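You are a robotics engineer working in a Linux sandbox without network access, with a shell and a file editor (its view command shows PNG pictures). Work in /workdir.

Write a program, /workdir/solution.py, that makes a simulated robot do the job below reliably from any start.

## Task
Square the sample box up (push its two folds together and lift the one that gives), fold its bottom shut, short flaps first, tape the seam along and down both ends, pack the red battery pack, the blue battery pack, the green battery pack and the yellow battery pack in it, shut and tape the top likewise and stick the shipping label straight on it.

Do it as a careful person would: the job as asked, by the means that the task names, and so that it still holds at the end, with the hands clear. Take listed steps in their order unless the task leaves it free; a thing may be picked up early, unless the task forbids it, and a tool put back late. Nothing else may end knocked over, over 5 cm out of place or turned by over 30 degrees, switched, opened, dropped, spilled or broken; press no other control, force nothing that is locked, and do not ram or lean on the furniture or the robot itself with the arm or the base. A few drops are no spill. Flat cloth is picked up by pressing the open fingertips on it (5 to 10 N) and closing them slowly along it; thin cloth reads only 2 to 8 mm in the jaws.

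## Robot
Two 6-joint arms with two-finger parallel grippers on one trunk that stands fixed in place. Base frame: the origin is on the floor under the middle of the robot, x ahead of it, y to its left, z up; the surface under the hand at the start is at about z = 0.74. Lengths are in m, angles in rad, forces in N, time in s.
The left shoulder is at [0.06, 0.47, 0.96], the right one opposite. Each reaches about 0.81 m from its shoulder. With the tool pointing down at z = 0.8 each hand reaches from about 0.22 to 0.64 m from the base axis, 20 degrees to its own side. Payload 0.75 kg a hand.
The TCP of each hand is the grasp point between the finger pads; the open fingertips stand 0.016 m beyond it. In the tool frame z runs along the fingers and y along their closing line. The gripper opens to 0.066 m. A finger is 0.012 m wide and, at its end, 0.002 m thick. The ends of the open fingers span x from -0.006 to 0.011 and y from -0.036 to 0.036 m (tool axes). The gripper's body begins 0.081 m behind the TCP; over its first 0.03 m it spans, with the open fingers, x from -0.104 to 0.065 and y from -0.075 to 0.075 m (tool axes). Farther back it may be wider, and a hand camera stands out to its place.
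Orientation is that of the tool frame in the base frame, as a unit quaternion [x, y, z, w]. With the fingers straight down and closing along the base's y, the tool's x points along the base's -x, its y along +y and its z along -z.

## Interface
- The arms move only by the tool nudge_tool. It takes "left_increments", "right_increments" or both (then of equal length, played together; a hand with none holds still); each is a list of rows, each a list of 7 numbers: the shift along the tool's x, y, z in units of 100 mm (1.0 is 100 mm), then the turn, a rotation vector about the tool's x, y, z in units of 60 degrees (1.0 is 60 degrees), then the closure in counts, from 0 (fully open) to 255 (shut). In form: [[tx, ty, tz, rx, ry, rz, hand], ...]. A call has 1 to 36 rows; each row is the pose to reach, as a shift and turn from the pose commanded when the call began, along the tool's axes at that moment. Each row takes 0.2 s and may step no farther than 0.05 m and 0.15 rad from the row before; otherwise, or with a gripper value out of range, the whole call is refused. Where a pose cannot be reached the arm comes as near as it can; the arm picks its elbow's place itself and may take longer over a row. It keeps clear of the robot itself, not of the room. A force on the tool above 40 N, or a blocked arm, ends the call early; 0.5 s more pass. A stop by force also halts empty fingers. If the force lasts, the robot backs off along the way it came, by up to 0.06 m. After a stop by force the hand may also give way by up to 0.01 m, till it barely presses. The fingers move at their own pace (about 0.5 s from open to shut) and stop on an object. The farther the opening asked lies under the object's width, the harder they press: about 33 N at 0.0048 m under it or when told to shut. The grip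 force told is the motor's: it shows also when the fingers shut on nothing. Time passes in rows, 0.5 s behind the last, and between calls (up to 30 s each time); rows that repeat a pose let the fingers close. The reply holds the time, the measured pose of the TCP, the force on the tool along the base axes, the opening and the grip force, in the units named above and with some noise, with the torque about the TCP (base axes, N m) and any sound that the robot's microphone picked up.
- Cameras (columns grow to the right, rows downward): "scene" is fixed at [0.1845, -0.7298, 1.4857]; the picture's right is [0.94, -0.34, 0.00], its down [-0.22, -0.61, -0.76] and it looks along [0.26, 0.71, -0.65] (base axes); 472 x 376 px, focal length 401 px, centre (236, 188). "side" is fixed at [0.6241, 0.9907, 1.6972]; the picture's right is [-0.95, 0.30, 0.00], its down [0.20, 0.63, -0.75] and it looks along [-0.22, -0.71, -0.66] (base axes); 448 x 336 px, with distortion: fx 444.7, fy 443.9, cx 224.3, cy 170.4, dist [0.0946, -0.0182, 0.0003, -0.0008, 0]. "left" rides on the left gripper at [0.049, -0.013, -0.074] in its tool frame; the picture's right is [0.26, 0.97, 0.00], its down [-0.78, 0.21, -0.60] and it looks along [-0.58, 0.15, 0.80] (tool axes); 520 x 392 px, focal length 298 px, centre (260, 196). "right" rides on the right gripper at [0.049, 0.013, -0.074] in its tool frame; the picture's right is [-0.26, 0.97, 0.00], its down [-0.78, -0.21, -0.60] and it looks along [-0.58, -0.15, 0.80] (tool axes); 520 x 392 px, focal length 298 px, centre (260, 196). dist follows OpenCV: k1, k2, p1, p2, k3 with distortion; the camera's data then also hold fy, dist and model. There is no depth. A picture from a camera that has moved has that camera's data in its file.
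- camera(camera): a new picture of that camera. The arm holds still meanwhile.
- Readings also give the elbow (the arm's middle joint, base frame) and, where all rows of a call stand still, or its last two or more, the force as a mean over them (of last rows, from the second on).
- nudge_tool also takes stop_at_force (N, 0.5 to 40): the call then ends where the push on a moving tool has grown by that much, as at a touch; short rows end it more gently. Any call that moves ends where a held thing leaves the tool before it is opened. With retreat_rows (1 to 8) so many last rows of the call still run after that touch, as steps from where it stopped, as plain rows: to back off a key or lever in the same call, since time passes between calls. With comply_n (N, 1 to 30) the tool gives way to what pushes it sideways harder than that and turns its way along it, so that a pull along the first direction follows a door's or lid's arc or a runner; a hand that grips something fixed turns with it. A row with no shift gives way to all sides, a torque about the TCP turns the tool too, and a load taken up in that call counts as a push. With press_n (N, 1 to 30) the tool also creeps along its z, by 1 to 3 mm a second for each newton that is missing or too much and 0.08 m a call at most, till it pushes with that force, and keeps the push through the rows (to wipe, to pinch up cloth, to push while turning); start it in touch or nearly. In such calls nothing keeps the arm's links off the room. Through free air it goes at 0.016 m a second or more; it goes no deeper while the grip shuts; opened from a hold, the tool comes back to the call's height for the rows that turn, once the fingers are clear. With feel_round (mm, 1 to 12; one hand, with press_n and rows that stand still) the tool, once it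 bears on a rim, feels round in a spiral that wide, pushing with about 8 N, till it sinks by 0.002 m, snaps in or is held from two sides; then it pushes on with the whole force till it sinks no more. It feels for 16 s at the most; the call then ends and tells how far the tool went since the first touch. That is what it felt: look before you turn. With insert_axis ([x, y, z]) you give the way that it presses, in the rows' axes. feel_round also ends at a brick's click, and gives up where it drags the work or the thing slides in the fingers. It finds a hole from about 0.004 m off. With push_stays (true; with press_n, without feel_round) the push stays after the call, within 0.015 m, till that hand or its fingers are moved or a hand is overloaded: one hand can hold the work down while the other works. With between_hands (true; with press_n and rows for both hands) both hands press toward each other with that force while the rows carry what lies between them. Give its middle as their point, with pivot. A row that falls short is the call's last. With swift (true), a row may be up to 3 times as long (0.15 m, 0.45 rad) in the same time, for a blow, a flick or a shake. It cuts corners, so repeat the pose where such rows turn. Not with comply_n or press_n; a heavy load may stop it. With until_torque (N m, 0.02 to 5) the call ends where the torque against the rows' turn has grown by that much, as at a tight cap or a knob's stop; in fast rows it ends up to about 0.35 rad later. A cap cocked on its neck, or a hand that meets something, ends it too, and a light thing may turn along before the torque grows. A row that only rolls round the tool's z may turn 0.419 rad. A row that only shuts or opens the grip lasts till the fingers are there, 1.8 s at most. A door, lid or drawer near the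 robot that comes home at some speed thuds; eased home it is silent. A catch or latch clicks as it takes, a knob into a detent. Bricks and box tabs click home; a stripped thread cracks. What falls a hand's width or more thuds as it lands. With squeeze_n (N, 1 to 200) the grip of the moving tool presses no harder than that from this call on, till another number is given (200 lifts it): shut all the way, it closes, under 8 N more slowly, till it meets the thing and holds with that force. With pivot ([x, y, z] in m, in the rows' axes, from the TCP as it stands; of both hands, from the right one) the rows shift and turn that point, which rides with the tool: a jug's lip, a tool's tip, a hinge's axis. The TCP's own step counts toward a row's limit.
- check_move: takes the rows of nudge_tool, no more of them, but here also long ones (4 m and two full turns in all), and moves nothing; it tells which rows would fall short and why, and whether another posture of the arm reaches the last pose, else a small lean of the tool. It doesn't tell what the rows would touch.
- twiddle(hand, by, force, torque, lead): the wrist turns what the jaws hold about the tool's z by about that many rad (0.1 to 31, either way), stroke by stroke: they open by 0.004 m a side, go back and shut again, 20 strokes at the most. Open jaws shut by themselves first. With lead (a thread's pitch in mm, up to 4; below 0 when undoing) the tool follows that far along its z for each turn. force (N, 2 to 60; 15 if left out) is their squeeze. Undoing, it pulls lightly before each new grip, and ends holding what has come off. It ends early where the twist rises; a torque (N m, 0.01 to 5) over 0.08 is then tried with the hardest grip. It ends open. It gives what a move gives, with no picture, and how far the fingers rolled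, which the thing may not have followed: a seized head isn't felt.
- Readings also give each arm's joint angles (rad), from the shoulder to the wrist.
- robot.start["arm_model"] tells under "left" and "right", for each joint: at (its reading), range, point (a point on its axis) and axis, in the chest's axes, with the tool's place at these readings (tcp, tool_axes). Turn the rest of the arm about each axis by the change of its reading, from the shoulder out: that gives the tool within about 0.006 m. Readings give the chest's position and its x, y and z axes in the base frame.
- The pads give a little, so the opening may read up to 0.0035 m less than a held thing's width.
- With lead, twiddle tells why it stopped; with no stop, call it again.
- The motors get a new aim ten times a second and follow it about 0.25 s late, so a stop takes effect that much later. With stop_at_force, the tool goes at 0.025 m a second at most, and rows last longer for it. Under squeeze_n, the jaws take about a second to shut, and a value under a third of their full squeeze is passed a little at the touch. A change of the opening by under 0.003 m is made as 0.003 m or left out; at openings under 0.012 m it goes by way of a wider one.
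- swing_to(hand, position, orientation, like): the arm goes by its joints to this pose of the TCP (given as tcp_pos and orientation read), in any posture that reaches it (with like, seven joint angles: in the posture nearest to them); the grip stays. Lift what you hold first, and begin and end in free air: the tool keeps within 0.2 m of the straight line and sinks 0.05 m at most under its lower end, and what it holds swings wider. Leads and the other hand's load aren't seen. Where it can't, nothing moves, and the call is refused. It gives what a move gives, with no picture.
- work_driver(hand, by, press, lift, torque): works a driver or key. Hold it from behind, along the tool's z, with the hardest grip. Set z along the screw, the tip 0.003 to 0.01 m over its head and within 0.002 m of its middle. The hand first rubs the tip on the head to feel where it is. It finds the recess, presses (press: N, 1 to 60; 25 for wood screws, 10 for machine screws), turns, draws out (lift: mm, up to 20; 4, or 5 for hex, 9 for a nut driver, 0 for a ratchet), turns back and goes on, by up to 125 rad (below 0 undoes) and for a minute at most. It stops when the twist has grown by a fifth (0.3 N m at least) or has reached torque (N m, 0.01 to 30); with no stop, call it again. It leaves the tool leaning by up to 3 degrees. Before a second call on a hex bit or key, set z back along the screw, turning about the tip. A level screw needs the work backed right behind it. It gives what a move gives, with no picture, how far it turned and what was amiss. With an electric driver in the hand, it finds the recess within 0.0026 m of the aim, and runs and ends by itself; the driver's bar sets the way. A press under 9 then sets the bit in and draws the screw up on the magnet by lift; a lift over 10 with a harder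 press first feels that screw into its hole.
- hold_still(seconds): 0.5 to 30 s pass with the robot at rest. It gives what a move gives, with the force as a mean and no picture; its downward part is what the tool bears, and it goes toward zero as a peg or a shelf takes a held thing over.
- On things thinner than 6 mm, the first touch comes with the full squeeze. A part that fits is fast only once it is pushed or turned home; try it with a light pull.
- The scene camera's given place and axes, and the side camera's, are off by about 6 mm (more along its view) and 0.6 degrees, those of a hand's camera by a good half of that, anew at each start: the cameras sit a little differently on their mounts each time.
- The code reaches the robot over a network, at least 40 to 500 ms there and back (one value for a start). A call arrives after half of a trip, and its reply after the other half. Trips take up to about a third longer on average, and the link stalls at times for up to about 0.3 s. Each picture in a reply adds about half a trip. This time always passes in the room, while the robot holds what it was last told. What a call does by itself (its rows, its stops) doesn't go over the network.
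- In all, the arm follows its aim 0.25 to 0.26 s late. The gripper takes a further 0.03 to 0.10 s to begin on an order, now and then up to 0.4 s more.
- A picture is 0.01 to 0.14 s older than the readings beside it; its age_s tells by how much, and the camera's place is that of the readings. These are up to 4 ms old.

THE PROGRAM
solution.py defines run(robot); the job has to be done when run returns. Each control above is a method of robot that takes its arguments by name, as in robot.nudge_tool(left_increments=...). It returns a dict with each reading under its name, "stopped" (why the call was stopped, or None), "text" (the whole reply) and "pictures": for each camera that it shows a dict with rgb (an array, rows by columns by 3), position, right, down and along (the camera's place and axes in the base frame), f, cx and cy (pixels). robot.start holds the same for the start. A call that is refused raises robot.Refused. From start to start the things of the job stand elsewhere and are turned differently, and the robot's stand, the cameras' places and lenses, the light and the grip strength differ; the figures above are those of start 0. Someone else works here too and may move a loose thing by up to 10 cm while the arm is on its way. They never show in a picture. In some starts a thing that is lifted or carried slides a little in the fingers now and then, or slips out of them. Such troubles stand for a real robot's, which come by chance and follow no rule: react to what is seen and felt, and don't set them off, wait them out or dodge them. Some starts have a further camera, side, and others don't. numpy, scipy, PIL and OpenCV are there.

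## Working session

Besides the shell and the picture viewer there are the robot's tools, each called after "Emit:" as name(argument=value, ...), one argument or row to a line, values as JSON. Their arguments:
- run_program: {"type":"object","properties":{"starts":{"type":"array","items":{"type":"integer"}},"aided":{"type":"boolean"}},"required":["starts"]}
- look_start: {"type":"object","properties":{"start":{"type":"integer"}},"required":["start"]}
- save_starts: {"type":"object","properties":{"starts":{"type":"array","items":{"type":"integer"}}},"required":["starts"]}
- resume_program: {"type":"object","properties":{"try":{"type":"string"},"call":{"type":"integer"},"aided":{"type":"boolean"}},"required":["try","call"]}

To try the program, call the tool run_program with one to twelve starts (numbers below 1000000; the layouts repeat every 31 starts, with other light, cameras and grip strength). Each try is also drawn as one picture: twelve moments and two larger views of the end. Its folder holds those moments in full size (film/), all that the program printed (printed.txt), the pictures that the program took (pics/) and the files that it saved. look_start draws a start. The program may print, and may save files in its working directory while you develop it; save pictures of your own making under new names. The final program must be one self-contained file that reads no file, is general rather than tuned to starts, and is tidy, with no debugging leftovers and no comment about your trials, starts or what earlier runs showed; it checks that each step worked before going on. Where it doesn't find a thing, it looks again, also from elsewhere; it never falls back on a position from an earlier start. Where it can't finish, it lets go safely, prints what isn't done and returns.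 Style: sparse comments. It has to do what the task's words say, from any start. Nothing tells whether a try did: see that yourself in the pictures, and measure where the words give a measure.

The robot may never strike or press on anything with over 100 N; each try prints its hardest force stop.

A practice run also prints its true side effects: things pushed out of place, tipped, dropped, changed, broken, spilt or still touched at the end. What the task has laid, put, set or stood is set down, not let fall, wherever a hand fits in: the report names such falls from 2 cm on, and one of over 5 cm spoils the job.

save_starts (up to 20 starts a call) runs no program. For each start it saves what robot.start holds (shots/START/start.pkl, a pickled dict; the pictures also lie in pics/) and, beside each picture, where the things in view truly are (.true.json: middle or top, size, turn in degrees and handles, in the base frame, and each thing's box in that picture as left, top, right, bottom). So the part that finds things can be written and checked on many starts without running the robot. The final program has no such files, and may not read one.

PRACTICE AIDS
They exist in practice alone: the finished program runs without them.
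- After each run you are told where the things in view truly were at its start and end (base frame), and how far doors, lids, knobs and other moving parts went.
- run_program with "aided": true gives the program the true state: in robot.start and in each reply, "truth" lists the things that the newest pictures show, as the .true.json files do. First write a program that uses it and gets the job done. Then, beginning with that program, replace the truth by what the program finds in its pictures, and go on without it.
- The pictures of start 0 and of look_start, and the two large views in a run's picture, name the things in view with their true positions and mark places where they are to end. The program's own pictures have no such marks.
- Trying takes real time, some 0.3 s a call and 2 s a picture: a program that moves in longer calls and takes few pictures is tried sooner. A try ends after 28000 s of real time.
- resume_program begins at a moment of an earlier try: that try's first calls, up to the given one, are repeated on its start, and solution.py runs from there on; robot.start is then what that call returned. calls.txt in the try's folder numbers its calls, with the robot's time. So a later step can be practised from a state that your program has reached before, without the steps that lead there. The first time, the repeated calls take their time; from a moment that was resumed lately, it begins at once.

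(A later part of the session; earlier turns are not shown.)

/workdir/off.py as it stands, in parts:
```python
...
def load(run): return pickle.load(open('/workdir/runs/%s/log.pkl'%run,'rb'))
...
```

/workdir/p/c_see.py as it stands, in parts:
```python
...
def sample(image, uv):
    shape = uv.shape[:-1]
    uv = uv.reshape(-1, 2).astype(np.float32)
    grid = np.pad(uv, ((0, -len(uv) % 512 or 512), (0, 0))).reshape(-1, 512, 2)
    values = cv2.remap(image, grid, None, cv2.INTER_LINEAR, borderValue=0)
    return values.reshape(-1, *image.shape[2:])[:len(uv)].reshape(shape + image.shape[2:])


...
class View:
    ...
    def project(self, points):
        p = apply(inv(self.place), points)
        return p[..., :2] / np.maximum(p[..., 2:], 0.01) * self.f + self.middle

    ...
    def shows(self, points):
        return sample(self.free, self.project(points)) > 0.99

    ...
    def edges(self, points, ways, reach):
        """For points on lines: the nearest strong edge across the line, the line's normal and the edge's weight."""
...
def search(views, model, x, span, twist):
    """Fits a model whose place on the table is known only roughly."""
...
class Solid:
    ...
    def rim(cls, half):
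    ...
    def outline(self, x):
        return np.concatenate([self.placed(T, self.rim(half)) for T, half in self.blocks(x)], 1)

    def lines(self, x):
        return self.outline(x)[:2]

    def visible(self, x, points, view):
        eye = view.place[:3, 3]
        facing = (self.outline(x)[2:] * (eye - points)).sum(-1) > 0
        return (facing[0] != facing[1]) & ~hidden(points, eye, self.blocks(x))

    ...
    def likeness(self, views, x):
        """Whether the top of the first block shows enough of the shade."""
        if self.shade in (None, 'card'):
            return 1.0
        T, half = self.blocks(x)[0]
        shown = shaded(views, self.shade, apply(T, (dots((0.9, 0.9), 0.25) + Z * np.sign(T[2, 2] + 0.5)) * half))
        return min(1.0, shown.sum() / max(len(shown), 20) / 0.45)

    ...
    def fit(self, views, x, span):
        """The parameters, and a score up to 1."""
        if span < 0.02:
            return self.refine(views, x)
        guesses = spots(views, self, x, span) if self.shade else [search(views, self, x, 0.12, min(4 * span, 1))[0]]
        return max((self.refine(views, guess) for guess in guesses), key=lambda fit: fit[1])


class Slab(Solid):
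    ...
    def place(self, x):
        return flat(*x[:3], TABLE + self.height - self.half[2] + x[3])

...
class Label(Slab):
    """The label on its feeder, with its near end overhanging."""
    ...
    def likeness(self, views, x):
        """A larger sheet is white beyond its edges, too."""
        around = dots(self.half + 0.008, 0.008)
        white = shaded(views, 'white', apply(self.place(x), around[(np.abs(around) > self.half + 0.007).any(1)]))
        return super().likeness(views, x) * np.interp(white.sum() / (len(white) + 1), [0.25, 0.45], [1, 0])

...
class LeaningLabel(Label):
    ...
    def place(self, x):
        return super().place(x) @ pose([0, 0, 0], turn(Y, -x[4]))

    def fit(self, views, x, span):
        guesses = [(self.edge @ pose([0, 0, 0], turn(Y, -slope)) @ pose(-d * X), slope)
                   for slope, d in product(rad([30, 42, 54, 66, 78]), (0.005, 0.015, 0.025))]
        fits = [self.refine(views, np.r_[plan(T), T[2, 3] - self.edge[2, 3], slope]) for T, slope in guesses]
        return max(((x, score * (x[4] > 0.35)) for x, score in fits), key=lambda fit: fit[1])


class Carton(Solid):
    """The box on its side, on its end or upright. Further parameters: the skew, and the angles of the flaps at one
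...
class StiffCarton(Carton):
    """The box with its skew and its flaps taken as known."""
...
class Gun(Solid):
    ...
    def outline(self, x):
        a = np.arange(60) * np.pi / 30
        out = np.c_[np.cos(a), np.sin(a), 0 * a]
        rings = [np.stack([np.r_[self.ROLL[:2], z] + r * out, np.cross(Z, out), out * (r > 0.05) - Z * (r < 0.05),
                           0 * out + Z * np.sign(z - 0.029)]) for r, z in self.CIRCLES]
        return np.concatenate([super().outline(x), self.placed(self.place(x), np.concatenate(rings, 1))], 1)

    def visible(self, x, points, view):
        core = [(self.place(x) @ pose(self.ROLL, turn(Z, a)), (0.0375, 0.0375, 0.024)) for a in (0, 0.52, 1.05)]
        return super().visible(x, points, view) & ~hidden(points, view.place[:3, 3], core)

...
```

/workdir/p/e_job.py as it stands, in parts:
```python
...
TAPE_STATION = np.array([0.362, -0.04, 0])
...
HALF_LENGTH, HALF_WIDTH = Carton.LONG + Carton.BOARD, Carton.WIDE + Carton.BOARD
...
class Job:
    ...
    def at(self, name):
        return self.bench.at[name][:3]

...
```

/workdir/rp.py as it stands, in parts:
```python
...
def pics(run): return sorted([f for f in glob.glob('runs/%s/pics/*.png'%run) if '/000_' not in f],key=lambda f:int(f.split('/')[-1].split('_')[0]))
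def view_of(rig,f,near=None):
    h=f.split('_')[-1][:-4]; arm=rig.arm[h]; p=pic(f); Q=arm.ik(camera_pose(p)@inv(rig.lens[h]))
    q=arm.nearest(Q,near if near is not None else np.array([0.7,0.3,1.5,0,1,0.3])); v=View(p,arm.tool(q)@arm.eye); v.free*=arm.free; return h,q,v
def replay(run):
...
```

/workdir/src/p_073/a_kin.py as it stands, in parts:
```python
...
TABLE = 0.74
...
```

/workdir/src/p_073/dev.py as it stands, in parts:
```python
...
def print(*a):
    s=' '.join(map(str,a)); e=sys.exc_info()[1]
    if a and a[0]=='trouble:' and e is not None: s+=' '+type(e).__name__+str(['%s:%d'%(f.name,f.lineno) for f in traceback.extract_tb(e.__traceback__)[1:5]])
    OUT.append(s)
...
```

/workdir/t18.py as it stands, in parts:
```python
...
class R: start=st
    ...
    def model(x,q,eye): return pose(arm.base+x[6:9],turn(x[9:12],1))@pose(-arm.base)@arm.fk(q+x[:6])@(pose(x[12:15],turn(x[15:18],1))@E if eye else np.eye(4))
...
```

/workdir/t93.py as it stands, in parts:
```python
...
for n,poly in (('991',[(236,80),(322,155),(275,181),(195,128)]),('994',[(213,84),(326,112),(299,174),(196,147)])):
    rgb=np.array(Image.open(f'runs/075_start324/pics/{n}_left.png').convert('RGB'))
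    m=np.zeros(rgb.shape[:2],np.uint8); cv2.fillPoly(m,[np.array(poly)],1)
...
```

View /workdir/v/w324b.png

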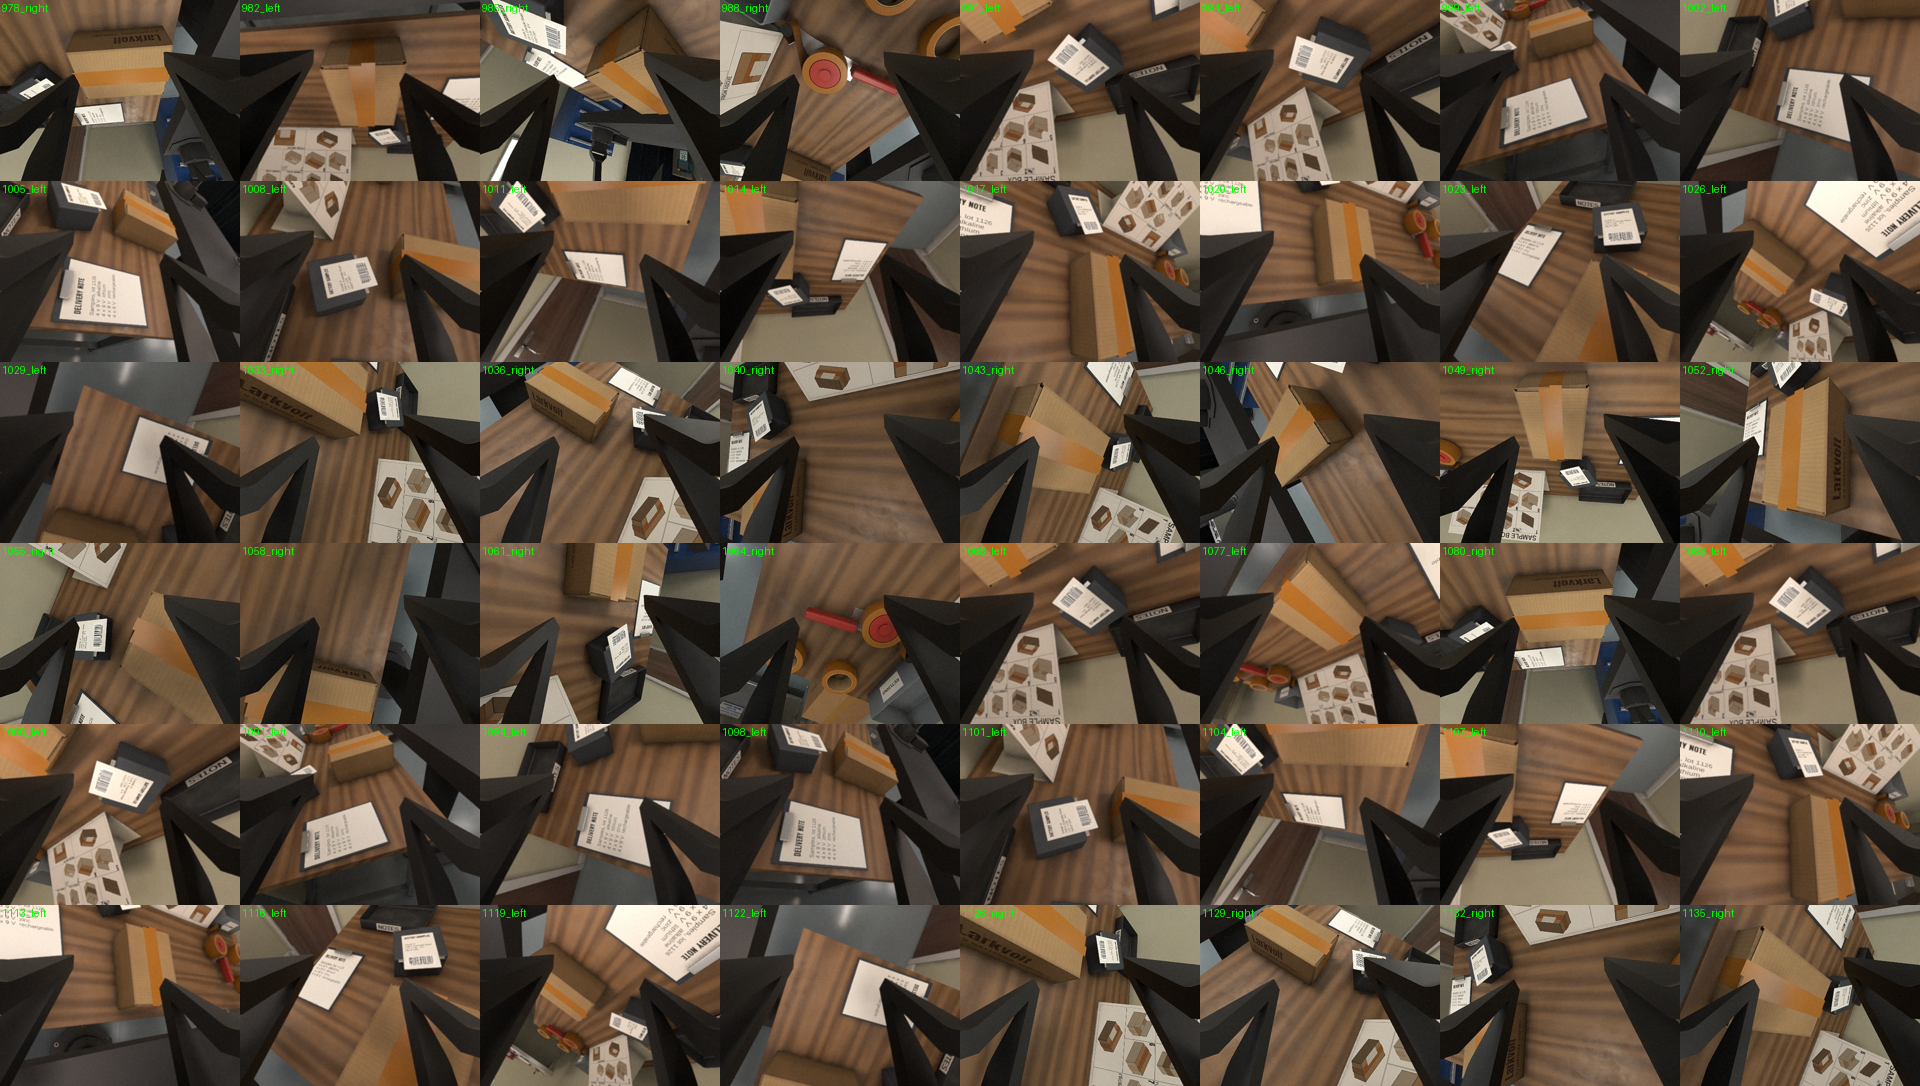

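```bash
cd /workdir && cat > t94.py <<'E'
import sys; sys.argv=['x']
exec(open('rp.py').read())
job=replay('075_start324'); rig=job.rig; x0=job.bench.at['label']*[1,1,1,0]
tiles=[]
for n in ('991_left','994_left','1068_left','1008_left','1023_left','1055_right'):
    h,q,v=view_of(rig,'runs/075_start324/pics/%s.png'%n)
    m=Label()
    x,s=search([v],m,x0,0.012,0.065)
    x2,s2=m.fit([v],x0,m.stray)
    print(n,(x*[1000,1000,57.3,1000]).round(),round(s,2),round(m.likeness([v],x),2),'|',(x2*[1000,1000,57.3,1000]).round(),round(s2,2))
    im=v.rgb.copy()
    for xx,c in ((x0,(0,0,255)),(x,(0,255,0))):
        for p in v.project(m.outline(xx)[0]): cv2.circle(im,(int(p[0]),int(p[1])),0,c,-1)
    c=v.project(m.place(x0)[:3,3][None])[0].astype(int); c=np.clip(c,[100,90],[420,302])
    tiles.append(cv2.resize(im[c[1]-90:c[1]+90,c[0]-100:c[0]+100],None,fx=2.5,fy=2.5,interpolation=cv2.INTER_CUBIC))
cv2.imwrite('v/w324c.png',np.vstack([np.hstack(tiles[:3]),np.hstack(tiles[3:])])[...,::-1])
E
python t94.py; grep -n "^def search" -B2 -A42 p/c_see.py;  grep -n "^def snap" -A45 p/c_see.py
```

```text
991_left [602.  30.  25.   1.] 0.54 1.0 | [602.  30.  25.   1.] 0.54
994_left [603.  30.  25.   1.] 0.62 1.0 | [603.  30.  25.   1.] 0.62
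1068_left [602.  30.  25.   1.] 0.54 1.0 | [602.  30.  25.   1.] 0.56
1008_left [603.  31.  25.   1.] 0.5 1.0 | [603.  31.  25.   1.] 0.5
1023_left [590.  24.  25.   0.] 0.54 1.0 | [625.  40.  25.   0.] 0.66
1055_right [602.  30.  25.   0.] 0.97 1.0 | [602.  30.  25.   0.] 0.97
116-
117-
118:def search(views, model, x, span, twist):
119-    """Fits a model whose place on the table is known only roughly."""
120-    x = np.array(x, float)
121-    step = 0.004 if span < 0.05 else 0.008
122-    offsets = np.array(list(product(*[np.arange(-span, span + 1e-6, step)] * 2, [0])))
123-    turns = np.arange(-twist, twist + 1e-6, step * 8)
124-    score = np.array([sum(v.support(model, x + np.eye(len(x))[2] * a, offsets, 3 if span < 0.05 else 6) for v in views)
125-                      for a in turns])
126-    fits = []
127-    for _ in range(3):
128-        i, j = np.unravel_index(score.argmax(), score.shape)
129-        fits.append(snap(views, model, x + np.r_[offsets[j, :2], turns[i], np.zeros(len(x) - 3)], model.spread,
130-                         (7, 5, 3, 2, 2)))
131-        score[np.ix_(np.abs(turns - turns[i]) < 0.07, np.linalg.norm(offsets - offsets[j], axis=1) < 0.009)] = -1e9
132-    return max(fits, key=lambda fit: fit[1])
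133-
134-
135-def ground_map(height, step, low=(0.15, -0.85), high=(0.8, 0.6)):
136-    x, y = np.meshgrid(np.arange(low[0], high[0], step), np.arange(low[1], high[1], step), indexing='ij')
137-    return np.stack([x, y, np.full_like(x, height)], -1)
138-
139-
140-def shade(rgb, name):
141-    r, g, b = np.moveaxis(np.log(cv2.GaussianBlur(rgb.astype(np.float32), (0, 0), 0.8) + 6), -1, 0)
142-    rg, gb = r - g, g - b
143-    brown = (rg > 0.12) & (rg < 0.5) & (gb > 0.12) & (gb < 0.66) & (r > 3.7)
144-    if name == 'card':
145-        return brown * np.clip((r - np.median(r[brown]) if brown.any() else 0) * 1.5 + 0.5, 0, 1)
146-    return {'red': (rg > 0.58) & (gb < np.maximum(0.3, 0.42 * rg)), 'blue': (rg < -0.22) & (gb < -0.24), 'brown': brown,
147-            'green': (rg < -0.22) & (gb > 0.15), 'yellow': (gb > 0.85) & (rg < 0.42) & (gb > 2.6 * rg),
148-            'white': (np.abs(rg - 0.03) < 0.12) & (np.abs(gb - 0.06) < 0.14) & (g > 4.95)}[name]
149-
150-
151-def shaded(views, name, points):
152-    """Whether the points have the shade, wherever the views show them."""
153-    found = [sample(shade(v.rgb, name).astype(np.float32), v.project(points))[v.shows(points)] for v in views]
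154-    return np.concatenate([[], *found])
155-
156-
157-def top_view(views, name, height, step):
158-    """How much of a shade the views show at each place of a level plane, and whether any of them shows it."""
159-    grid = ground_map(height, step)
160-    total, count = np.zeros((2, *grid.shape[:2]), np.float32)
92:def snap(views, model, x, spread, reaches=(5, 3, 2, 2)):
93-    """Fits the parameters of a model to the edges in the views; also gives the share of its lines that were found."""
94-    guess = x = np.array(x, float)
95-    for reach in reaches:
96-        points, ways = model.lines(x)
97-        found = []
98-        for view in views:
99-            k = np.flatnonzero(model.visible(x, points, view) & view.shows(points))
100-            if len(k):
101-                found.append((view, k, *view.edges(points[k], ways[k], reach)))
102-        if sum(len(e[1]) for e in found) < 12:
103-            return x, 0.0
104-
105-        def misses(x):
106-            points = model.lines(x)[0]
107-            return np.concatenate([((v.project(points[k]) - uv) * n).sum(1) for v, k, uv, n, _ in found])
108-
109-        weight = np.concatenate([e[4] for e in found])
110-        for _ in range(4):
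111-            e = misses(x)
112-            J = np.column_stack([(misses(x + d) - e) / 0.01 for d in np.diag(spread) * 0.01])
113-            w = weight / (1 + (e / (0.3 * reach)) ** 2) / reach
114-            x = x - spread * np.linalg.solve(J.T * w @ J + np.eye(len(x)), J.T * w @ e + (x - guess) / spread)
115-    return x, float(np.mean(weight * (np.abs(misses(x)) < 1)))
116-
117-
118-def search(views, model, x, span, twist):
119-    """Fits a model whose place on the table is known only roughly."""
120-    x = np.array(x, float)
121-    step = 0.004 if span < 0.05 else 0.008
122-    offsets = np.array(list(product(*[np.arange(-span, span + 1e-6, step)] * 2, [0])))
123-    turns = np.arange(-twist, twist + 1e-6, step * 8)
124-    score = np.array([sum(v.support(model, x + np.eye(len(x))[2] * a, offsets, 3 if span < 0.05 else 6) for v in views)
125-                      for a in turns])
126-    fits = []
127-    for _ in range(3):
128-        i, j = np.unravel_index(score.argmax(), score.shape)
129-        fits.append(snap(views, model, x + np.r_[offsets[j, :2], turns[i], np.zeros(len(x) - 3)], model.spread,
130-                         (7, 5, 3, 2, 2)))
131-        score[np.ix_(np.abs(turns - turns[i]) < 0.07, np.linalg.norm(offsets - offsets[j], axis=1) < 0.009)] = -1e9
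132-    return max(fits, key=lambda fit: fit[1])
133-
134-
135-def ground_map(height, step, low=(0.15, -0.85), high=(0.8, 0.6)):
136-    x, y = np.meshgrid(np.arange(low[0], high[0], step), np.arange(low[1], high[1], step), indexing='ij')
137-    return np.stack([x, y, np.full_like(x, height)], -1)
```

View /workdir/v/w324c.png

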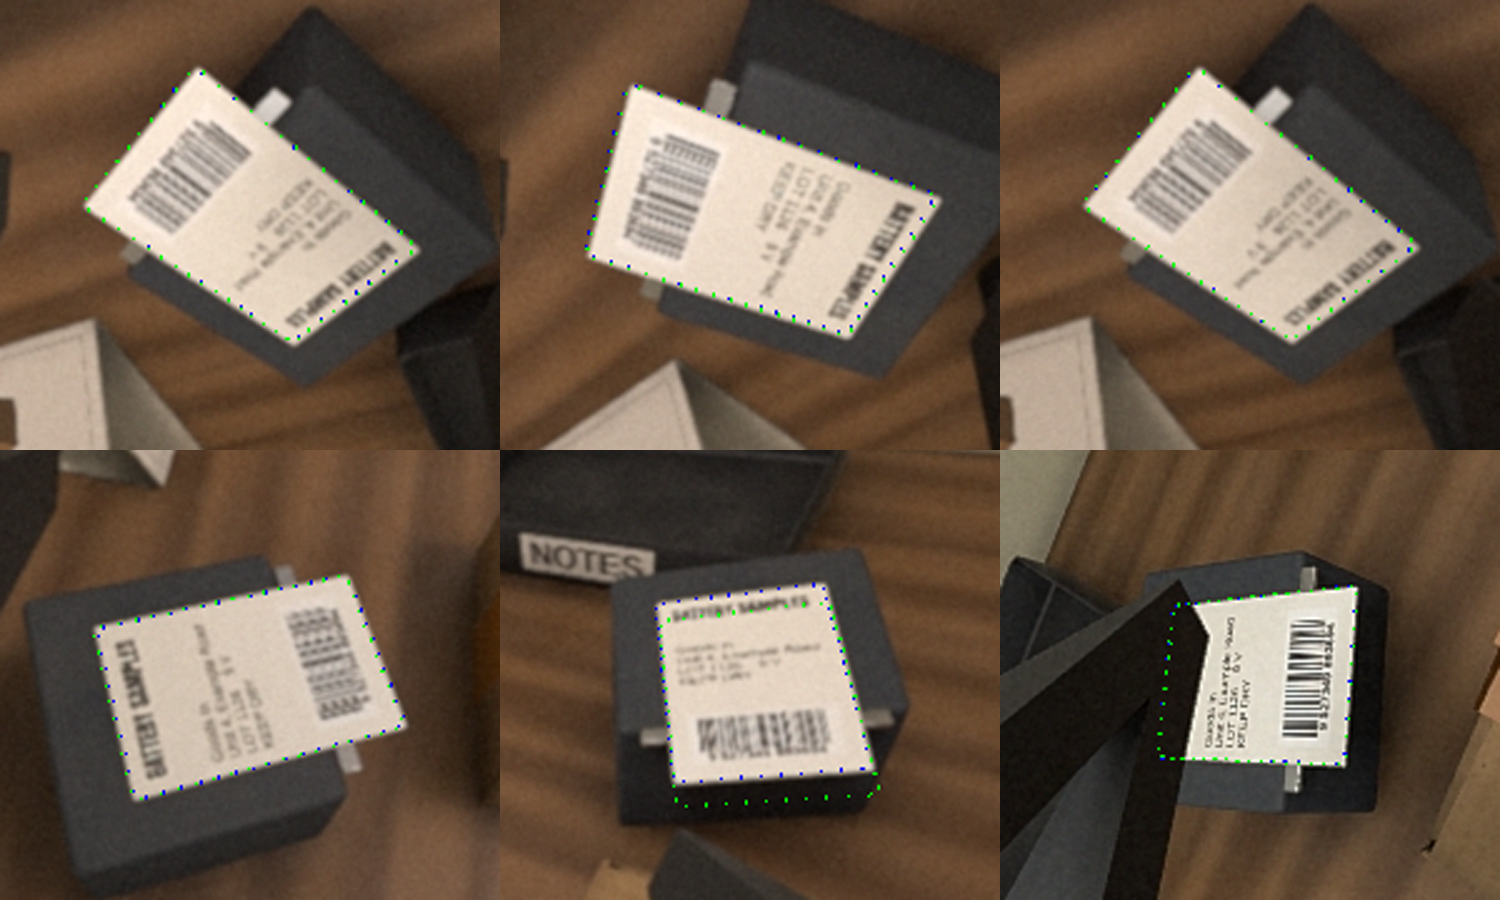

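```bash
cd /workdir && sed -n 1,90p p/c_see.py; cat > t95.py <<'E'
import sys; sys.argv=['x']
exec(open('rp.py').read())
job=replay('075_start324'); rig=job.rig; x0=job.bench.at['label']*[1,1,1,0]
for n in ('991_left','994_left','1008_left','1055_right'):
    h,q,v=view_of(rig,'runs/075_start324/pics/%s.png'%n)
    m=Label()
    x,s=search([v],m,x0,0.012,0.065)
    P,W=m.lines(x); k=np.flatnonzero(m.visible(x,P,v)&v.shows(P))
    uv,nn,w=v.edges(P[k],W[k],2)
    c=v.project(m.place(x)[:3,3][None])[0]; sgn=np.sign(((uv-c)*nn).sum(1))
    print(n,round(s,2),'outward',(((uv-v.project(P[k]))*nn).sum(1)*sgn).round(1),'w',w.round(1))
E
python t95.py; grep -n "snap(" p/[a-h]_*.py
```

```text
# ---------------------------------------------------------------- pictures

def sample(image, uv):
    shape = uv.shape[:-1]
    uv = uv.reshape(-1, 2).astype(np.float32)
    grid = np.pad(uv, ((0, -len(uv) % 512 or 512), (0, 0))).reshape(-1, 512, 2)
    values = cv2.remap(image, grid, None, cv2.INTER_LINEAR, borderValue=0)
    return values.reshape(-1, *image.shape[2:])[:len(uv)].reshape(shape + image.shape[2:])


def strokes(lines, spacing=0.005):
    """Points along straight lines, and their directions."""
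    points, ways = [], []
    for a, b in np.asarray(lines, float):
        n = max(2, int(np.linalg.norm(b - a) / spacing))
        points.append(a + np.outer((np.arange(n) + 0.5) / n, b - a))
        ways.append(np.tile(unit(b - a), (n, 1)))
    return np.vstack(points), np.vstack(ways)


class View:
    def __init__(self, picture, place):
        self.picture, self.rgb = picture, np.asarray(picture['rgb'], np.uint8)
        self.f, self.middle = picture['f'], np.array([picture['cx'], picture['cy']]) - 0.5
        self.place = place
        self.free = np.ones(self.rgb.shape[:2], np.float32)
        self.free[[0, -1]] = self.free[:, [0, -1]] = 0
        self.reliefs = {}
        tone = np.log(cv2.GaussianBlur(self.rgb.astype(np.float32), (0, 0), 0.7) + 12)
        self.tone = tone - 0.45 * tone.mean(2, keepdims=True)

    def project(self, points):
        p = apply(inv(self.place), points)
        return p[..., :2] / np.maximum(p[..., 2:], 0.01) * self.f + self.middle

    def rays(self, uv):
        return unit(np.c_[(uv - self.middle) / self.f, np.ones(len(uv))]) @ self.place[:3, :3].T

    def ground(self, uv, height):
        rays = self.rays(uv)
        return self.place[:3, 3] + rays * ((height - self.place[2, 3]) / np.minimum(rays[:, 2], -1e-3))[:, None]

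    def shows(self, points):
        return sample(self.free, self.project(points)) > 0.99

    def relief(self, blur):
        """Edge strength for six directions of the edge's normal."""
        if blur not in self.reliefs:
            dx, dy = (cv2.Sobel(self.tone, -1, *k) / 4 for k in ((1, 0), (0, 1)))
            self.reliefs[blur] = []
            for a in np.arange(6) * np.pi / 6:
                across, along = (np.linalg.norm(dx * np.cos(b) + dy * np.sin(b), axis=2) for b in (a, a + np.pi / 2))
                layer = (np.clip((across - along - 0.02) / 0.1, 0, 1) * self.free * 255).astype(np.uint8)
                self.reliefs[blur].append(cv2.GaussianBlur(cv2.dilate(layer, np.ones((blur, blur))), (0, 0), blur / 2))
        return self.reliefs[blur]

    def support(self, model, x, offsets, blur):
        """How well the edges in the picture bear the model out, for each of several shifts."""
        points, ways = model.lines(x)
        k = np.flatnonzero(model.visible(x, points, self))
        normal = self.normals(points[k], ways[k])[1]
        bins = np.round(np.arctan2(normal[:, 1], normal[:, 0]) * 6 / np.pi).astype(int) % 6
        score = np.zeros(len(offsets))
        for b in set(bins):
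            uv = self.project(points[k][bins == b] + offsets[:, None])
            score += (sample(self.relief(blur)[b], uv) / 255 - 0.25 * sample(self.free, uv)).sum(1)
        return score

    def normals(self, points, ways):
        uv = self.project(points)
        along = unit(self.project(points + 1e-3 * ways) - uv + 1e-9)
        return uv, along[..., ::-1] * [-1, 1]

    def edges(self, points, ways, reach):
        """For points on lines: the nearest strong edge across the line, the line's normal and the edge's weight."""
        uv, normal = self.normals(points, ways)
        s = np.arange(-reach - 1.5, reach + 1.6, 0.5)
        across = uv[:, None] + normal[:, None] * s[:, None]
        profile = sum(sample(self.tone, across + k * normal[:, None, ::-1] * [1, -1]) for k in (-1.5, 0, 1.5)) / 3
        slope = np.linalg.norm(profile[:, 4:] - profile[:, :-4], axis=-1)
        slope[sample(self.free, across).min(1) < 0.99] = 0
        left, here, right, s = slope[:, :-2], slope[:, 1:-1], slope[:, 2:], s[3:-3]
        merit = np.sqrt(here) * np.exp(-0.5 * (s / reach) ** 2) * (here > left) * (here >= right)
        k = np.arange(len(uv)), merit.argmax(1)
        fine = 0.25 * (right[k] - left[k]) / np.maximum(2 * here[k] - left[k] - right[k], 1e-6)
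        weight = np.clip((here[k] - 0.03) / 0.09, 0, 1) * (merit[k] > 0)
        return uv + normal * (s[k[1]] + np.clip(fine, -0.5, 0.5))[:, None], normal, weight

991_left 0.54 outward [ 1.   0.9  1.4  0.3 -0.4  0.3  0.2  0.3  0.2  0.3  0.2  0.1  0.2  0.2  0.2  0.2  0.7  0.8  0.9  0.6  1.   1.2  1.3  1.3  1.3  1.3  1.2  1.2  1.3  1.3  1.4  1.3  1.2  1.3  1.3  1.4  1.5  1.5  1.6
  1.5  1.5  1.5  0.2  0.2  0.1  0.1  0.2  0.2  0.3  0.2  0.1  0. ] w [1. 1. 1. 1. 1. 1. 1. 1. 1. 1. 1. 1. 1. 1. 1. 1. 1. 1. 1. 1. 1. 1. 1. 1. 1. 1. 1. 1. 1. 1. 1. 1. 1. 1. 1. 1. 1. 1. 1. 1. 1. 1. 1. 1. 1. 1. 1. 1. 1. 1. 1. 1.]
994_left 0.62 outward [ 0.6  0.6  0.6  0.1 -0.1  0.2  0.2  0.2  0.2  0.2  0.1  0.2  0.2  0.2  0.4  0.3  0.6  0.9  1.   0.7  0.9  1.2  1.2  1.2  1.3  1.2  1.3  1.2  1.   1.1  1.   1.1  1.   1.1  1.1  1.2  1.3  1.3  1.2
  1.1  1.1  1.2  0.2  0.2  0.2  0.3  0.4  0.3  0.3  0.2  0.1  0.1] w [1. 1. 1. 1. 1. 1. 1. 1. 1. 1. 1. 1. 1. 1. 1. 1. 1. 1. 1. 1. 1. 1. 1. 1. 1. 1. 1. 1. 1. 1. 1. 1. 1. 1. 1. 1. 1. 1. 1. 1. 1. 1. 1. 1. 1. 1. 1. 1. 1. 1. 1. 1.]
1008_left 0.5 outward [ 0.7  0.5  0.4 -0.2  0.1  0.3  0.3  0.3  0.2  0.2  0.2  0.1  0.2  0.2  0.3  0.2  1.1  1.1  1.2  1.   1.2  1.3  1.4  1.5  1.5  1.4  1.5  1.4  1.5  1.5  1.5  1.5  0.3  0.2  0.2  0.2  0.2  0.3  0.3
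  0.2  0.2  0.2  1.2  1.2  1.1  1.1  1.2  1.2  1.3  1.2  1.4  1.3] w [1. 1. 1. 1. 1. 1. 1. 1. 1. 1. 1. 1. 1. 1. 1. 1. 1. 1. 1. 1. 1. 1. 1. 1. 1. 1. 1. 1. 1. 1. 1. 1. 1. 1. 1. 1. 1. 1. 1. 1. 1. 1. 1. 1. 1. 1. 1. 1. 1. 1. 1. 1.]
1055_right 0.97 outward [ 0.8  0.5  0.6  0.5  0.1  0.2  0.4  0.5  0.6  0.5  0.3  0.4  0.6  0.7  0.7  0.2  0.5  0.5  0.6  0.4  0.6  0.4  0.5  0.4 -2.   0.  -0.2  0.  -0.   0.1  0.2  0.1  0.   0.  -0.2] w [1. 1. 1. 1. 1. 1. 1. 1. 1. 1. 1. 1. 1. 1. 1. 1. 1. 1. 1. 1. 1. 1. 1. 1. 0. 1. 1. 1. 1. 1. 1. 1. 1. 1. 1.]
p/c_see.py:92:def snap(views, model, x, spread, reaches=(5, 3, 2, 2)):
p/c_see.py:129:        fits.append(snap(views, model, x + np.r_[offsets[j, :2], turns[i], np.zeros(len(x) - 3)], model.spread,
p/c_see.py:364:        return snap(views, self, x, self.spread)
p/c_see.py:491:        x, share = snap([view], self, np.zeros(6), self.spread, (25, 15, 8, 5, 3))
p/c_see.py:493:        fits = [snap([view], self, [a, 0, b, 0, angle, 0], self.spread, (15, 8, 5, 3, 3)) for a, b, angle in slides]
p/d_cal.py:85:        x[k, 12:] = snap([view], fingers, np.zeros(6), Fingers.SPREAD, (30, 20, 10, 5, 3, 2))[0]
p/e_job.py:65:        heights = [snap(views, things[name][0], x, np.r_[0.01, 0.01, 0.1, 0.02, [0.002] * (len(x) - 4)],
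p/e_job.py:130:        x, share = snap([view], model, before, model.spread * 0.3, (12, 8, 5, 3, 3))
```

Emit:
save_starts(
  starts=[310,318,322,323,325,326,327,328,329,330],
)

```text
shots/310: start.pkl, pics/000_scene.true.json, pics/000_right.true.json, pics/000_left.true.json, pics/000_side.true.json
shots/318: start.pkl, pics/000_scene.true.json, pics/000_right.true.json, pics/000_left.true.json, pics/000_side.true.json
shots/322: start.pkl, pics/000_scene.true.json, pics/000_right.true.json, pics/000_left.true.json, pics/000_side.true.json
shots/323: start.pkl, pics/000_scene.true.json, pics/000_right.true.json, pics/000_left.true.json, pics/000_side.true.json
shots/325: start.pkl, pics/000_scene.true.json, pics/000_right.true.json, pics/000_left.true.json, pics/000_side.true.json
shots/326: start.pkl, pics/000_scene.true.json, pics/000_right.true.json, pics/000_left.true.json, pics/000_side.true.json
shots/327: start.pkl, pics/000_scene.true.json, pics/000_right.true.json, pics/000_left.true.json, pics/000_side.true.json
shots/328: start.pkl, pics/000_scene.true.json, pics/000_right.true.json, pics/000_left.true.json, pics/000_side.true.json
shots/329: start.pkl, pics/000_scene.true.json, pics/000_right.true.json, pics/000_left.true.json, pics/000_side.true.json
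shots/330: start.pkl, pics/000_scene.true.json, pics/000_right.true.json, pics/000_left.true.json, pics/000_side.true.json
```

```bash
cd /workdir && nproc; free -g | head -2; ls /tmp/*.pkl; cat t92.py; cat p/z_run.py; sed -n 495,535p p/e_job.py; grep -n "def rim" -A8 p/e_job.py; sed -n 330,425p p/c_see.py
```

```text
2
               total        used        free      shared  buff/cache   available
Mem:               3           0           3           0           0           3
/tmp/072_start310.pkl
/tmp/072_start313.pkl
/tmp/072_start320.pkl
/tmp/075_start324.pkl
/tmp/310v.pkl
import json,glob,sys,numpy as np,cv2
near=[];far=[];last=[]
def tag(im,t):
    im=im.copy(); cv2.putText(im,t,(3,14),0,0.5,(0,255,255),1); return im
for run in sorted(glob.glob('runs/%s_start*'%sys.argv[1])):
    F=sorted(glob.glob(run+'/pics/*.json'),key=lambda f:int(f.split('/')[-1].split('_')[0])); got=[]
    for i,f in enumerate(F):
        d=json.load(open(f))
        if 'left' not in f or 'position' not in d: continue
        p=np.array(d['position']); a=np.array(d['along'])
        if p[0]<0.2 and abs(p[1]+0.03)<0.09 and a[0]>0.3 and abs(a[1])<0.3 and p[2]<1.2 and 'right' in F[i+1].split('/')[-1]: got.append((f,F[i+1]))
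    print(run,[g[0].split('/')[-1][:-10] for g in got])
    for f,g in got[:1]+got[-1:]:
        near.append(tag(cv2.imread(f[:-4]+'png')[30:290,140:390],run[-3:]+' '+f.split('/')[-1][:-10]))
        far.append(tag(cv2.imread(g[:-4]+'png')[20:280,135:385],run[-3:]+' '+g.split('/')[-1][:-11]))
    last.append(tag(cv2.imread(F[-1][:-4]+'png')[0:300,80:440],run[-3:]))
for ims,n,c in ((near,'a',6),(far,'b',6),(last,'c',4)):
    ims+=[ims[0]*0]*(-len(ims)%c); cv2.imwrite('v/%s.png'%n,np.vstack([np.hstack(ims[i:i+c]) for i in range(0,len(ims),c)]))


def run(robot):
    job = Job(robot)
    steps, undone = job.steps(), []
    for k, (text, action, *args) in enumerate(steps):
        try:
            job.attempt(action, *args)
        except Trouble:
            undone.append(text)
            if action != job.stow_gun:
                undone += [step[0] for step in steps[k + 1:]]
                break
    job.recover()
    print('not done: ' + '; '.join(undone) if undone else 'done')
        rig.follow({h: way}, step=0.008, swing=0.06)
        rig.settle(h, tries=1)
        rig.jaws(h, opening)
        rig.follow({h: away})
        return k

    # ------------------------------------------------------------ the box

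    def find_box(self):
        """Tells apart what the last action was expected to bring about and the state before it."""
        self.bench.find('box', *self.expected, (self.bench.model['box'], self.bench.at['box']))
        self.expected = []

    def flaps(self):
        return np.degrees(self.bench.at['box'][5:])

    def expect(self, long=None, short=None):
        x = self.bench.at['box'].copy()
        for k, angle in ((5, long), (7, short)):
            if angle is not None:
                x[k:k + 2] = rad(angle)
        self.expected = [(self.bench.model['box'], x)]

    def rim(self):
        """The middle of the upright box at the height of the long flaps' hinges, its length and its width axis."""
        B = self.bench.place('box')
        return B[:3, 3] + Z * Carton.RIM, B[:3, 0], B[:3, 1]

    def bring_box(self):
        def room_to_bend(x):
            return self.label_room(apply(flat(*x), dots((0.24, 0.121)) - 0.05 * X)).min()

        goal = FLAT_STATION + Y * np.clip(self.at('gun')[1] + 0.46, -0.06, 0)
        goal[0] -= np.clip(0.02 - room_to_bend(goal), 0, 0.015)
        for attempt in range(6):
            self.find_box()
            here = self.at('box')
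            spare = min(here[0] - 0.19 * np.cos(here[2]) - 0.338, room_to_bend(here) - 0.004)
            if (np.abs(here - goal) < [0.014, 0.018, 0.26 + 0.03 * attempt]).all() and spare > -0.003 * attempt:
                return
            beyond = goal + (goal - here) * [0.04, 0.08, 0] + Z * np.clip(goal[2] - here[2], -0.2, 0.2)
518:    def rim(self):
519-        """The middle of the upright box at the height of the long flaps' hinges, its length and its width axis."""
520-        B = self.bench.place('box')
521-        return B[:3, 3] + Z * Carton.RIM, B[:3, 0], B[:3, 1]
522-
523-    def bring_box(self):
524-        def room_to_bend(x):
525-            return self.label_room(apply(flat(*x), dots((0.24, 0.121)) - 0.05 * X)).min()
526-
    enough, glimpse = 0.3, 0.22

    def __init__(self, stance, other_end=0):
        self.stance, self.other_end = stance, rad(other_end)

    def place(self, x):
        height, R = {'side': (self.BOARD + self.WIDE * np.cos(x[4]), turn(X, np.pi / 2)),
                     'end': (self.BOARD + self.LONG, turn(Y, -np.pi / 2)),
                     'upright': (self.RIM + (self.BOARD / 2 if self.other_end else self.FLAP), None)}[self.stance]
        return flat(*x[:3], TABLE + x[3] + height) @ pose([0, 0, 0], R)

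    def blocks(self, x):
        B, out, t = self.place(x), [], self.BOARD / 2
        side = np.array([np.sin(x[4]), np.cos(x[4]), 0])
        across = np.cross(side, Z)
        walls = [(k * side * self.WIDE, k * Y, self.LONG, self.RIM) for k in (1, -1)]
        walls += [(k * X * self.LONG, k * across, self.WIDE, self.LOW_RIM) for k in (1, -1)]
        for (middle, normal, half, rim), angle in zip(walls, np.minimum(x[5:], rad(93))):
            W = B @ pose(middle + normal * t, frame(Z, normal))
            out.append((W, (half, t, rim)))
            for end, a in ((1, angle), (-1, self.other_end)):
                hinge = W @ pose(end * rim * Z, turn(X, end * a))
                out.append((hinge @ pose(end * Z * self.FLAP / 2), (half - 0.002, t, self.FLAP / 2)))
        return out

    def bulk(self, x):
        return self.blocks(x) + [(self.place(x), (self.LONG, self.WIDE * np.cos(x[4]), 0.02))]

    def refine(self, views, x):
        x = super().refine(views, x)[0]
        for k in range(4, 9):
            trials = x + np.outer(np.arange(-12, 13) * (0.025 if k == 4 else 0.07), np.eye(9)[k])
            x = max(trials, key=lambda t: sum(v.support(self, t, np.zeros((1, 3)), 3)[0] for v in views)
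                    - 5 * abs(t[k] - x[k]))
        return snap(views, self, x, self.spread)


class StiffCarton(Carton):
    """The box with its skew and its flaps taken as known."""
    spread = np.r_[Solid.spread, [0.002] * 5]
    refine = Solid.refine


class FlatCarton(StiffCarton):
    shade, height, radius, twist = 'card', 0.011, 0.23, rad(60)
    REST = 0, rad(88), 0, 0, 0, 0

    def __init__(self):
        super().__init__('side')

    def shape(self, p):
        return (np.abs(p) < [0.185, 0.12]).all(-1)

    def bulk(self, x):
        return [(flat(*x[:3], TABLE + 0.006), (0.187, 0.121, 0.006))]


class Gun(Solid):
    """The tape gun on its side: the head at +x, the roll on top."""
    ROLL, ROLLER = np.array([0.037, 0.0095, 0.029]), np.array([0.1425, -0.0505, 0.029])
    HANDLE = pose([-0.0893, -0.017, 0.029]), (0.0642, 0.0095, 0.0175)
    CIRCLES = (0.054, 0.053), (0.054, 0.005), (0.037, 0.055)
    BALLS = np.array([[*ROLL, 0.058], [0.12, -0.03, 0.029, 0.04], [-0.09, -0.017, 0.029, 0.022],
                      [-0.135, -0.017, 0.029, 0.022]])
    shade, height, radius, twist, stray = 'red', 0.05, 0.17, np.pi, 0.3

    def shape(self, p):
        handle = (np.abs(p - self.HANDLE[0][:2, 3]) < self.HANDLE[1][:2]).all(-1)
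        return handle | (np.linalg.norm(p - self.ROLL[:2], axis=-1) < 0.037)

    def place(self, x):
        return flat(*x[:3], TABLE + x[3])

    def blocks(self, x):
        return [(self.place(x) @ self.HANDLE[0], self.HANDLE[1])]

    def bulk(self, x):
        return self.blocks(x) + [(self.place(x) @ pose([0.07, 0, 0.029]), (0.09, 0.066, 0.029))]

    def outline(self, x):
        a = np.arange(60) * np.pi / 30
        out = np.c_[np.cos(a), np.sin(a), 0 * a]
        rings = [np.stack([np.r_[self.ROLL[:2], z] + r * out, np.cross(Z, out), out * (r > 0.05) - Z * (r < 0.05),
                           0 * out + Z * np.sign(z - 0.029)]) for r, z in self.CIRCLES]
        return np.concatenate([super().outline(x), self.placed(self.place(x), np.concatenate(rings, 1))], 1)

    def visible(self, x, points, view):
        core = [(self.place(x) @ pose(self.ROLL, turn(Z, a)), (0.0375, 0.0375, 0.024)) for a in (0, 0.52, 1.05)]
        return super().visible(x, points, view) & ~hidden(points, view.place[:3, 3], core)

    def likeness(self, views, x):
        shown = max(view.shows(self.lines(x)[0]).mean() for view in views)
        return max(0.5, super().likeness(views, x)) * min(1.0, shown / 0.6)


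class TiltedGun(Gun):
```

```bash
cd /workdir && export OMP_NUM_THREADS=1 OPENBLAS_NUM_THREADS=1 && cat > t96.py <<'E'
import sys; runs=sys.argv[1:]; sys.argv=['x']
exec(open('rp.py').read())
cv2.setNumThreads(1)
for run in runs:
    job=replay(run); rig=job.rig; x0=job.bench.at['label']*[1,1,1,0]
    F=pics(run); out=[]
    # label: pictures that aim at it from near
    for f in F[22:]:
        d=json.load(open(f[:-4]+'.json'))
        if 'position' not in d: continue
        p=np.array(d['position']); a=np.array(d['along']); t=np.r_[x0[:2],TABLE+0.075]-p
        if np.linalg.norm(t)<0.3 and a@t/np.linalg.norm(t)>0.96 and int(f.split('/')[-1].split('_')[0])>800: out.append(f)
    for f in out[:2]:
        h,q,v=view_of(rig,f); r=[]
        for e in (0,0.0008,0.0012):
            m=Label(); m.half=m.half+[e/2,e/2,0]
            x,s=m.fit([v],x0,0.01); r.append('%s %.2f'%((x*[1000,1000,57.3,1000]).round(1),s))
        print('L',run[-3:],f.split('/')[-1][:-4],' | '.join(r),flush=True)
    # tape
    for i,f in enumerate(F[:-1]):
        d=json.load(open(f[:-4]+'.json'))
        if 'left' not in f or 'position' not in d: continue
        p=np.array(d['position']); a=np.array(d['along'])
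        if p[0]<0.2 and abs(p[1]+0.03)<0.09 and a[0]>0.3 and abs(a[1])<0.3 and p[2]<1.2 and 'right' in F[i+1].split('/')[-1]:
            V=[view_of(rig,g)[2] for g in F[i-2:i+2]]
            best=None
            for other in (0,90):
                m=StiffCarton('upright',other)
                x,s=search(V[:2],m,np.r_[TAPE_STATION,0,0,[np.pi/2]*4],0.04,0.2)
                if best is None or s>best[2]: best=(m,x,s,other)
            m,x,s,other=best; job.bench.model['box'],job.bench.at['box']=m,x
            top,A,B=job.rim(); txt=''
            for view,end in ((V[2],-A),(V[3],A)):
                corner=top+end*HALF_LENGTH+Z*Carton.BOARD/2
                tone=np.log(cv2.GaussianBlur(view.rgb,(0,0),1)+np.float32(6))
                def depth(line,*offsets):
                    points=np.vstack([line+B*y for y in offsets])
                    values=sample(tone[...,0]-tone[...,2],view.project(points))[view.shows(points)]
                    return np.median(values) if len(values)>4 else np.nan
                for near,far in ((0.014,0.028),(0.022,0.036),(0.028,0.04)):
                    line=corner-np.outer(np.linspace(near,far,9),Z); card=depth(line,-0.06,-0.045,0.045,0.06)
                    txt+=' %5.2f'%np.max([depth(line,y,y*1.6)-card for y in (-0.007,0.007)])
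                txt+='  |'
            print('T',run[-3:],f.split('/')[-1][:-4],other,round(s,2),txt,flush=True)
E
(python t96.py 075_start331 075_start324 075_start322 075_start323 075_start325 075_start326 > /tmp/o1.txt 2>&1 &
python t96.py 075_start327 075_start328 075_start329 075_start330 075_start310 072_start313 072_start320 > /tmp/o2.txt 2>&1 ; wait); sleep 1; sort /tmp/o1.txt /tmp/o2.txt
```

```text
L 310 847_left [605.9 195.9   5.    1.5] 0.87 | [606.4 196.2   5.    1.3] 1.00 | [606.8 196.2   5.    0.9] 1.00
L 322 940_right [627.  -97.4  -4.    1.4] 0.56 | [627.5 -97.1  -3.8   1.3] 0.98 | [627.8 -97.   -3.8   1. ] 0.98
L 322 943_right [627.1 -97.8  -4.    1. ] 0.58 | [627.6 -97.5  -3.8   1.2] 1.00 | [627.8 -97.3  -3.8   1. ] 1.00
L 323 934_right [597.6 -94.4  -9.3   1.3] 1.00 | [598.2 -94.   -9.2   0.8] 1.00 | [598.4 -93.7  -9.2   0.4] 0.98
L 324 1086_left [602.7  30.3  24.8   1. ] 0.56 | [603.2  30.2  24.8   1.2] 1.00 | [603.4  30.   24.8   0.9] 1.00
L 324 994_left [603.1  30.4  24.8   1.1] 0.62 | [603.6  30.2  24.8   1.1] 1.00 | [603.9  30.   24.8   0.9] 1.00
L 325 936_left [616.9  90.1  11.1   0.9] 1.00 | [617.7  89.9  11.1  -0.1] 1.00 | [618.1  89.9  11.1  -0.6] 1.00
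L 325 972_left [604.9  91.1  10.5   0.9] 0.96 | [605.5  90.7  10.6   0.2] 0.95 | [605.8  90.5  10.6  -0.2] 0.93
L 326 1103_left [591.6  72.7   0.9   1.6] 0.94 | [592.2  72.6   0.9   1.1] 1.00 | [592.6  72.6   0.9   0.7] 1.00
L 327 908_left [630.5 101.    2.7   1.5] 1.00 | [631.1 100.6   2.7   0.7] 1.00 | [631.5 100.4   2.7   0.2] 1.00
L 328 949_left [602.2  50.1 -13.2   1.4] 1.00 | [602.9  49.7 -13.3   0.5] 1.00 | [603.2  49.5 -13.3   0. ] 1.00
L 328 986_left [595.   54.4 -13.5   0.7] 0.65 | [595.7  54.  -13.4   0.1] 0.63 | [594.9  54.1 -13.4  -0.4] 0.60
L 329 890_left [597.  135.1  15.5   1.2] 1.00 | [597.8 134.9  15.5   0.3] 0.98 | [598.2 134.8  15.5  -0.2] 0.98
L 330 931_left [621.8 105.3  -5.2   1.2] 1.00 | [622.6 105.2  -5.2   0.2] 1.00 | [623.  105.1  -5.2  -0.3] 1.00
L 331 1065_left [614.7 107.3   1.3   1.5] 1.00 | [615.4 107.    1.3   0.8] 1.00 | [615.7 106.8   1.3   0.4] 1.00
L 331 1100_left [600.3 105.7   1.    0.6] 0.62 | [600.9 105.4   1.2   0.3] 0.60 | [620.8 105.8   1.5  -0. ] 0.57
T 310 414_left 0 0.41   0.94  0.94  0.95  |  0.82  0.80  0.81  |
T 310 838_left 90 0.46   0.82  0.82  0.82  |  0.78  0.79  0.89  |
T 322 466_left 0 0.4   0.92  0.94  0.93  |  0.37  0.42  0.46  |
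T 322 931_left 90 0.48   0.71  0.69  0.68  |  0.63  0.70  0.74  |
T 323 484_left 0 0.47   0.95  0.92  0.90  |  0.42  0.48  0.54  |
T 323 925_left 90 0.49   0.75  0.70  0.71  |  0.70  0.74  0.76  |
T 324 540_left 0 0.45   0.90  0.91  0.92  |  0.35  0.39  0.42  |
T 324 982_left 90 0.4   0.85  0.84  0.86  |  0.66  0.67  0.68  |
T 325 489_left 0 0.44   0.94  0.94  0.95  |  0.59  0.69  0.73  |
T 325 927_left 90 0.47   0.90  0.90  0.91  |  0.81  0.83  0.86  |
T 326 1094_left 90 0.42   0.81  0.82  0.85  |  0.77  0.77  0.76  |
T 326 668_left 0 0.44   0.96  0.95  0.90  |  0.35  0.44  0.51  |
T 327 474_left 0 0.42   0.93  0.94  0.93  |  0.74  0.75  0.78  |
T 327 899_left 90 0.35   0.82  0.82  0.83  |  0.75  0.72  0.72  |
T 328 497_left 0 0.42   0.98  0.96  0.96  |  0.48  0.53  0.58  |
T 328 940_left 90 0.48   0.80  0.79  0.79  |  0.77  0.76  0.75  |
T 329 507_left 0 0.45   0.97  1.04  1.02  |  0.88  0.87  0.86  |
T 329 881_left 90 0.49   0.78  0.77  0.78  |  0.81  0.77  0.75  |
T 330 511_left 0 0.41   0.92  0.92  0.91  |  0.73  0.78  0.83  |
T 330 922_left 90 0.42   0.70  0.71  0.74  |  0.79  0.77  0.77  |
T 331 1041_left 90 0.42   0.81  0.81  0.81  |  0.78  0.77  0.77  |
T 331 501_left 0 0.46   0.96  0.95  0.93  |  0.68  0.02 -0.00  |
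```

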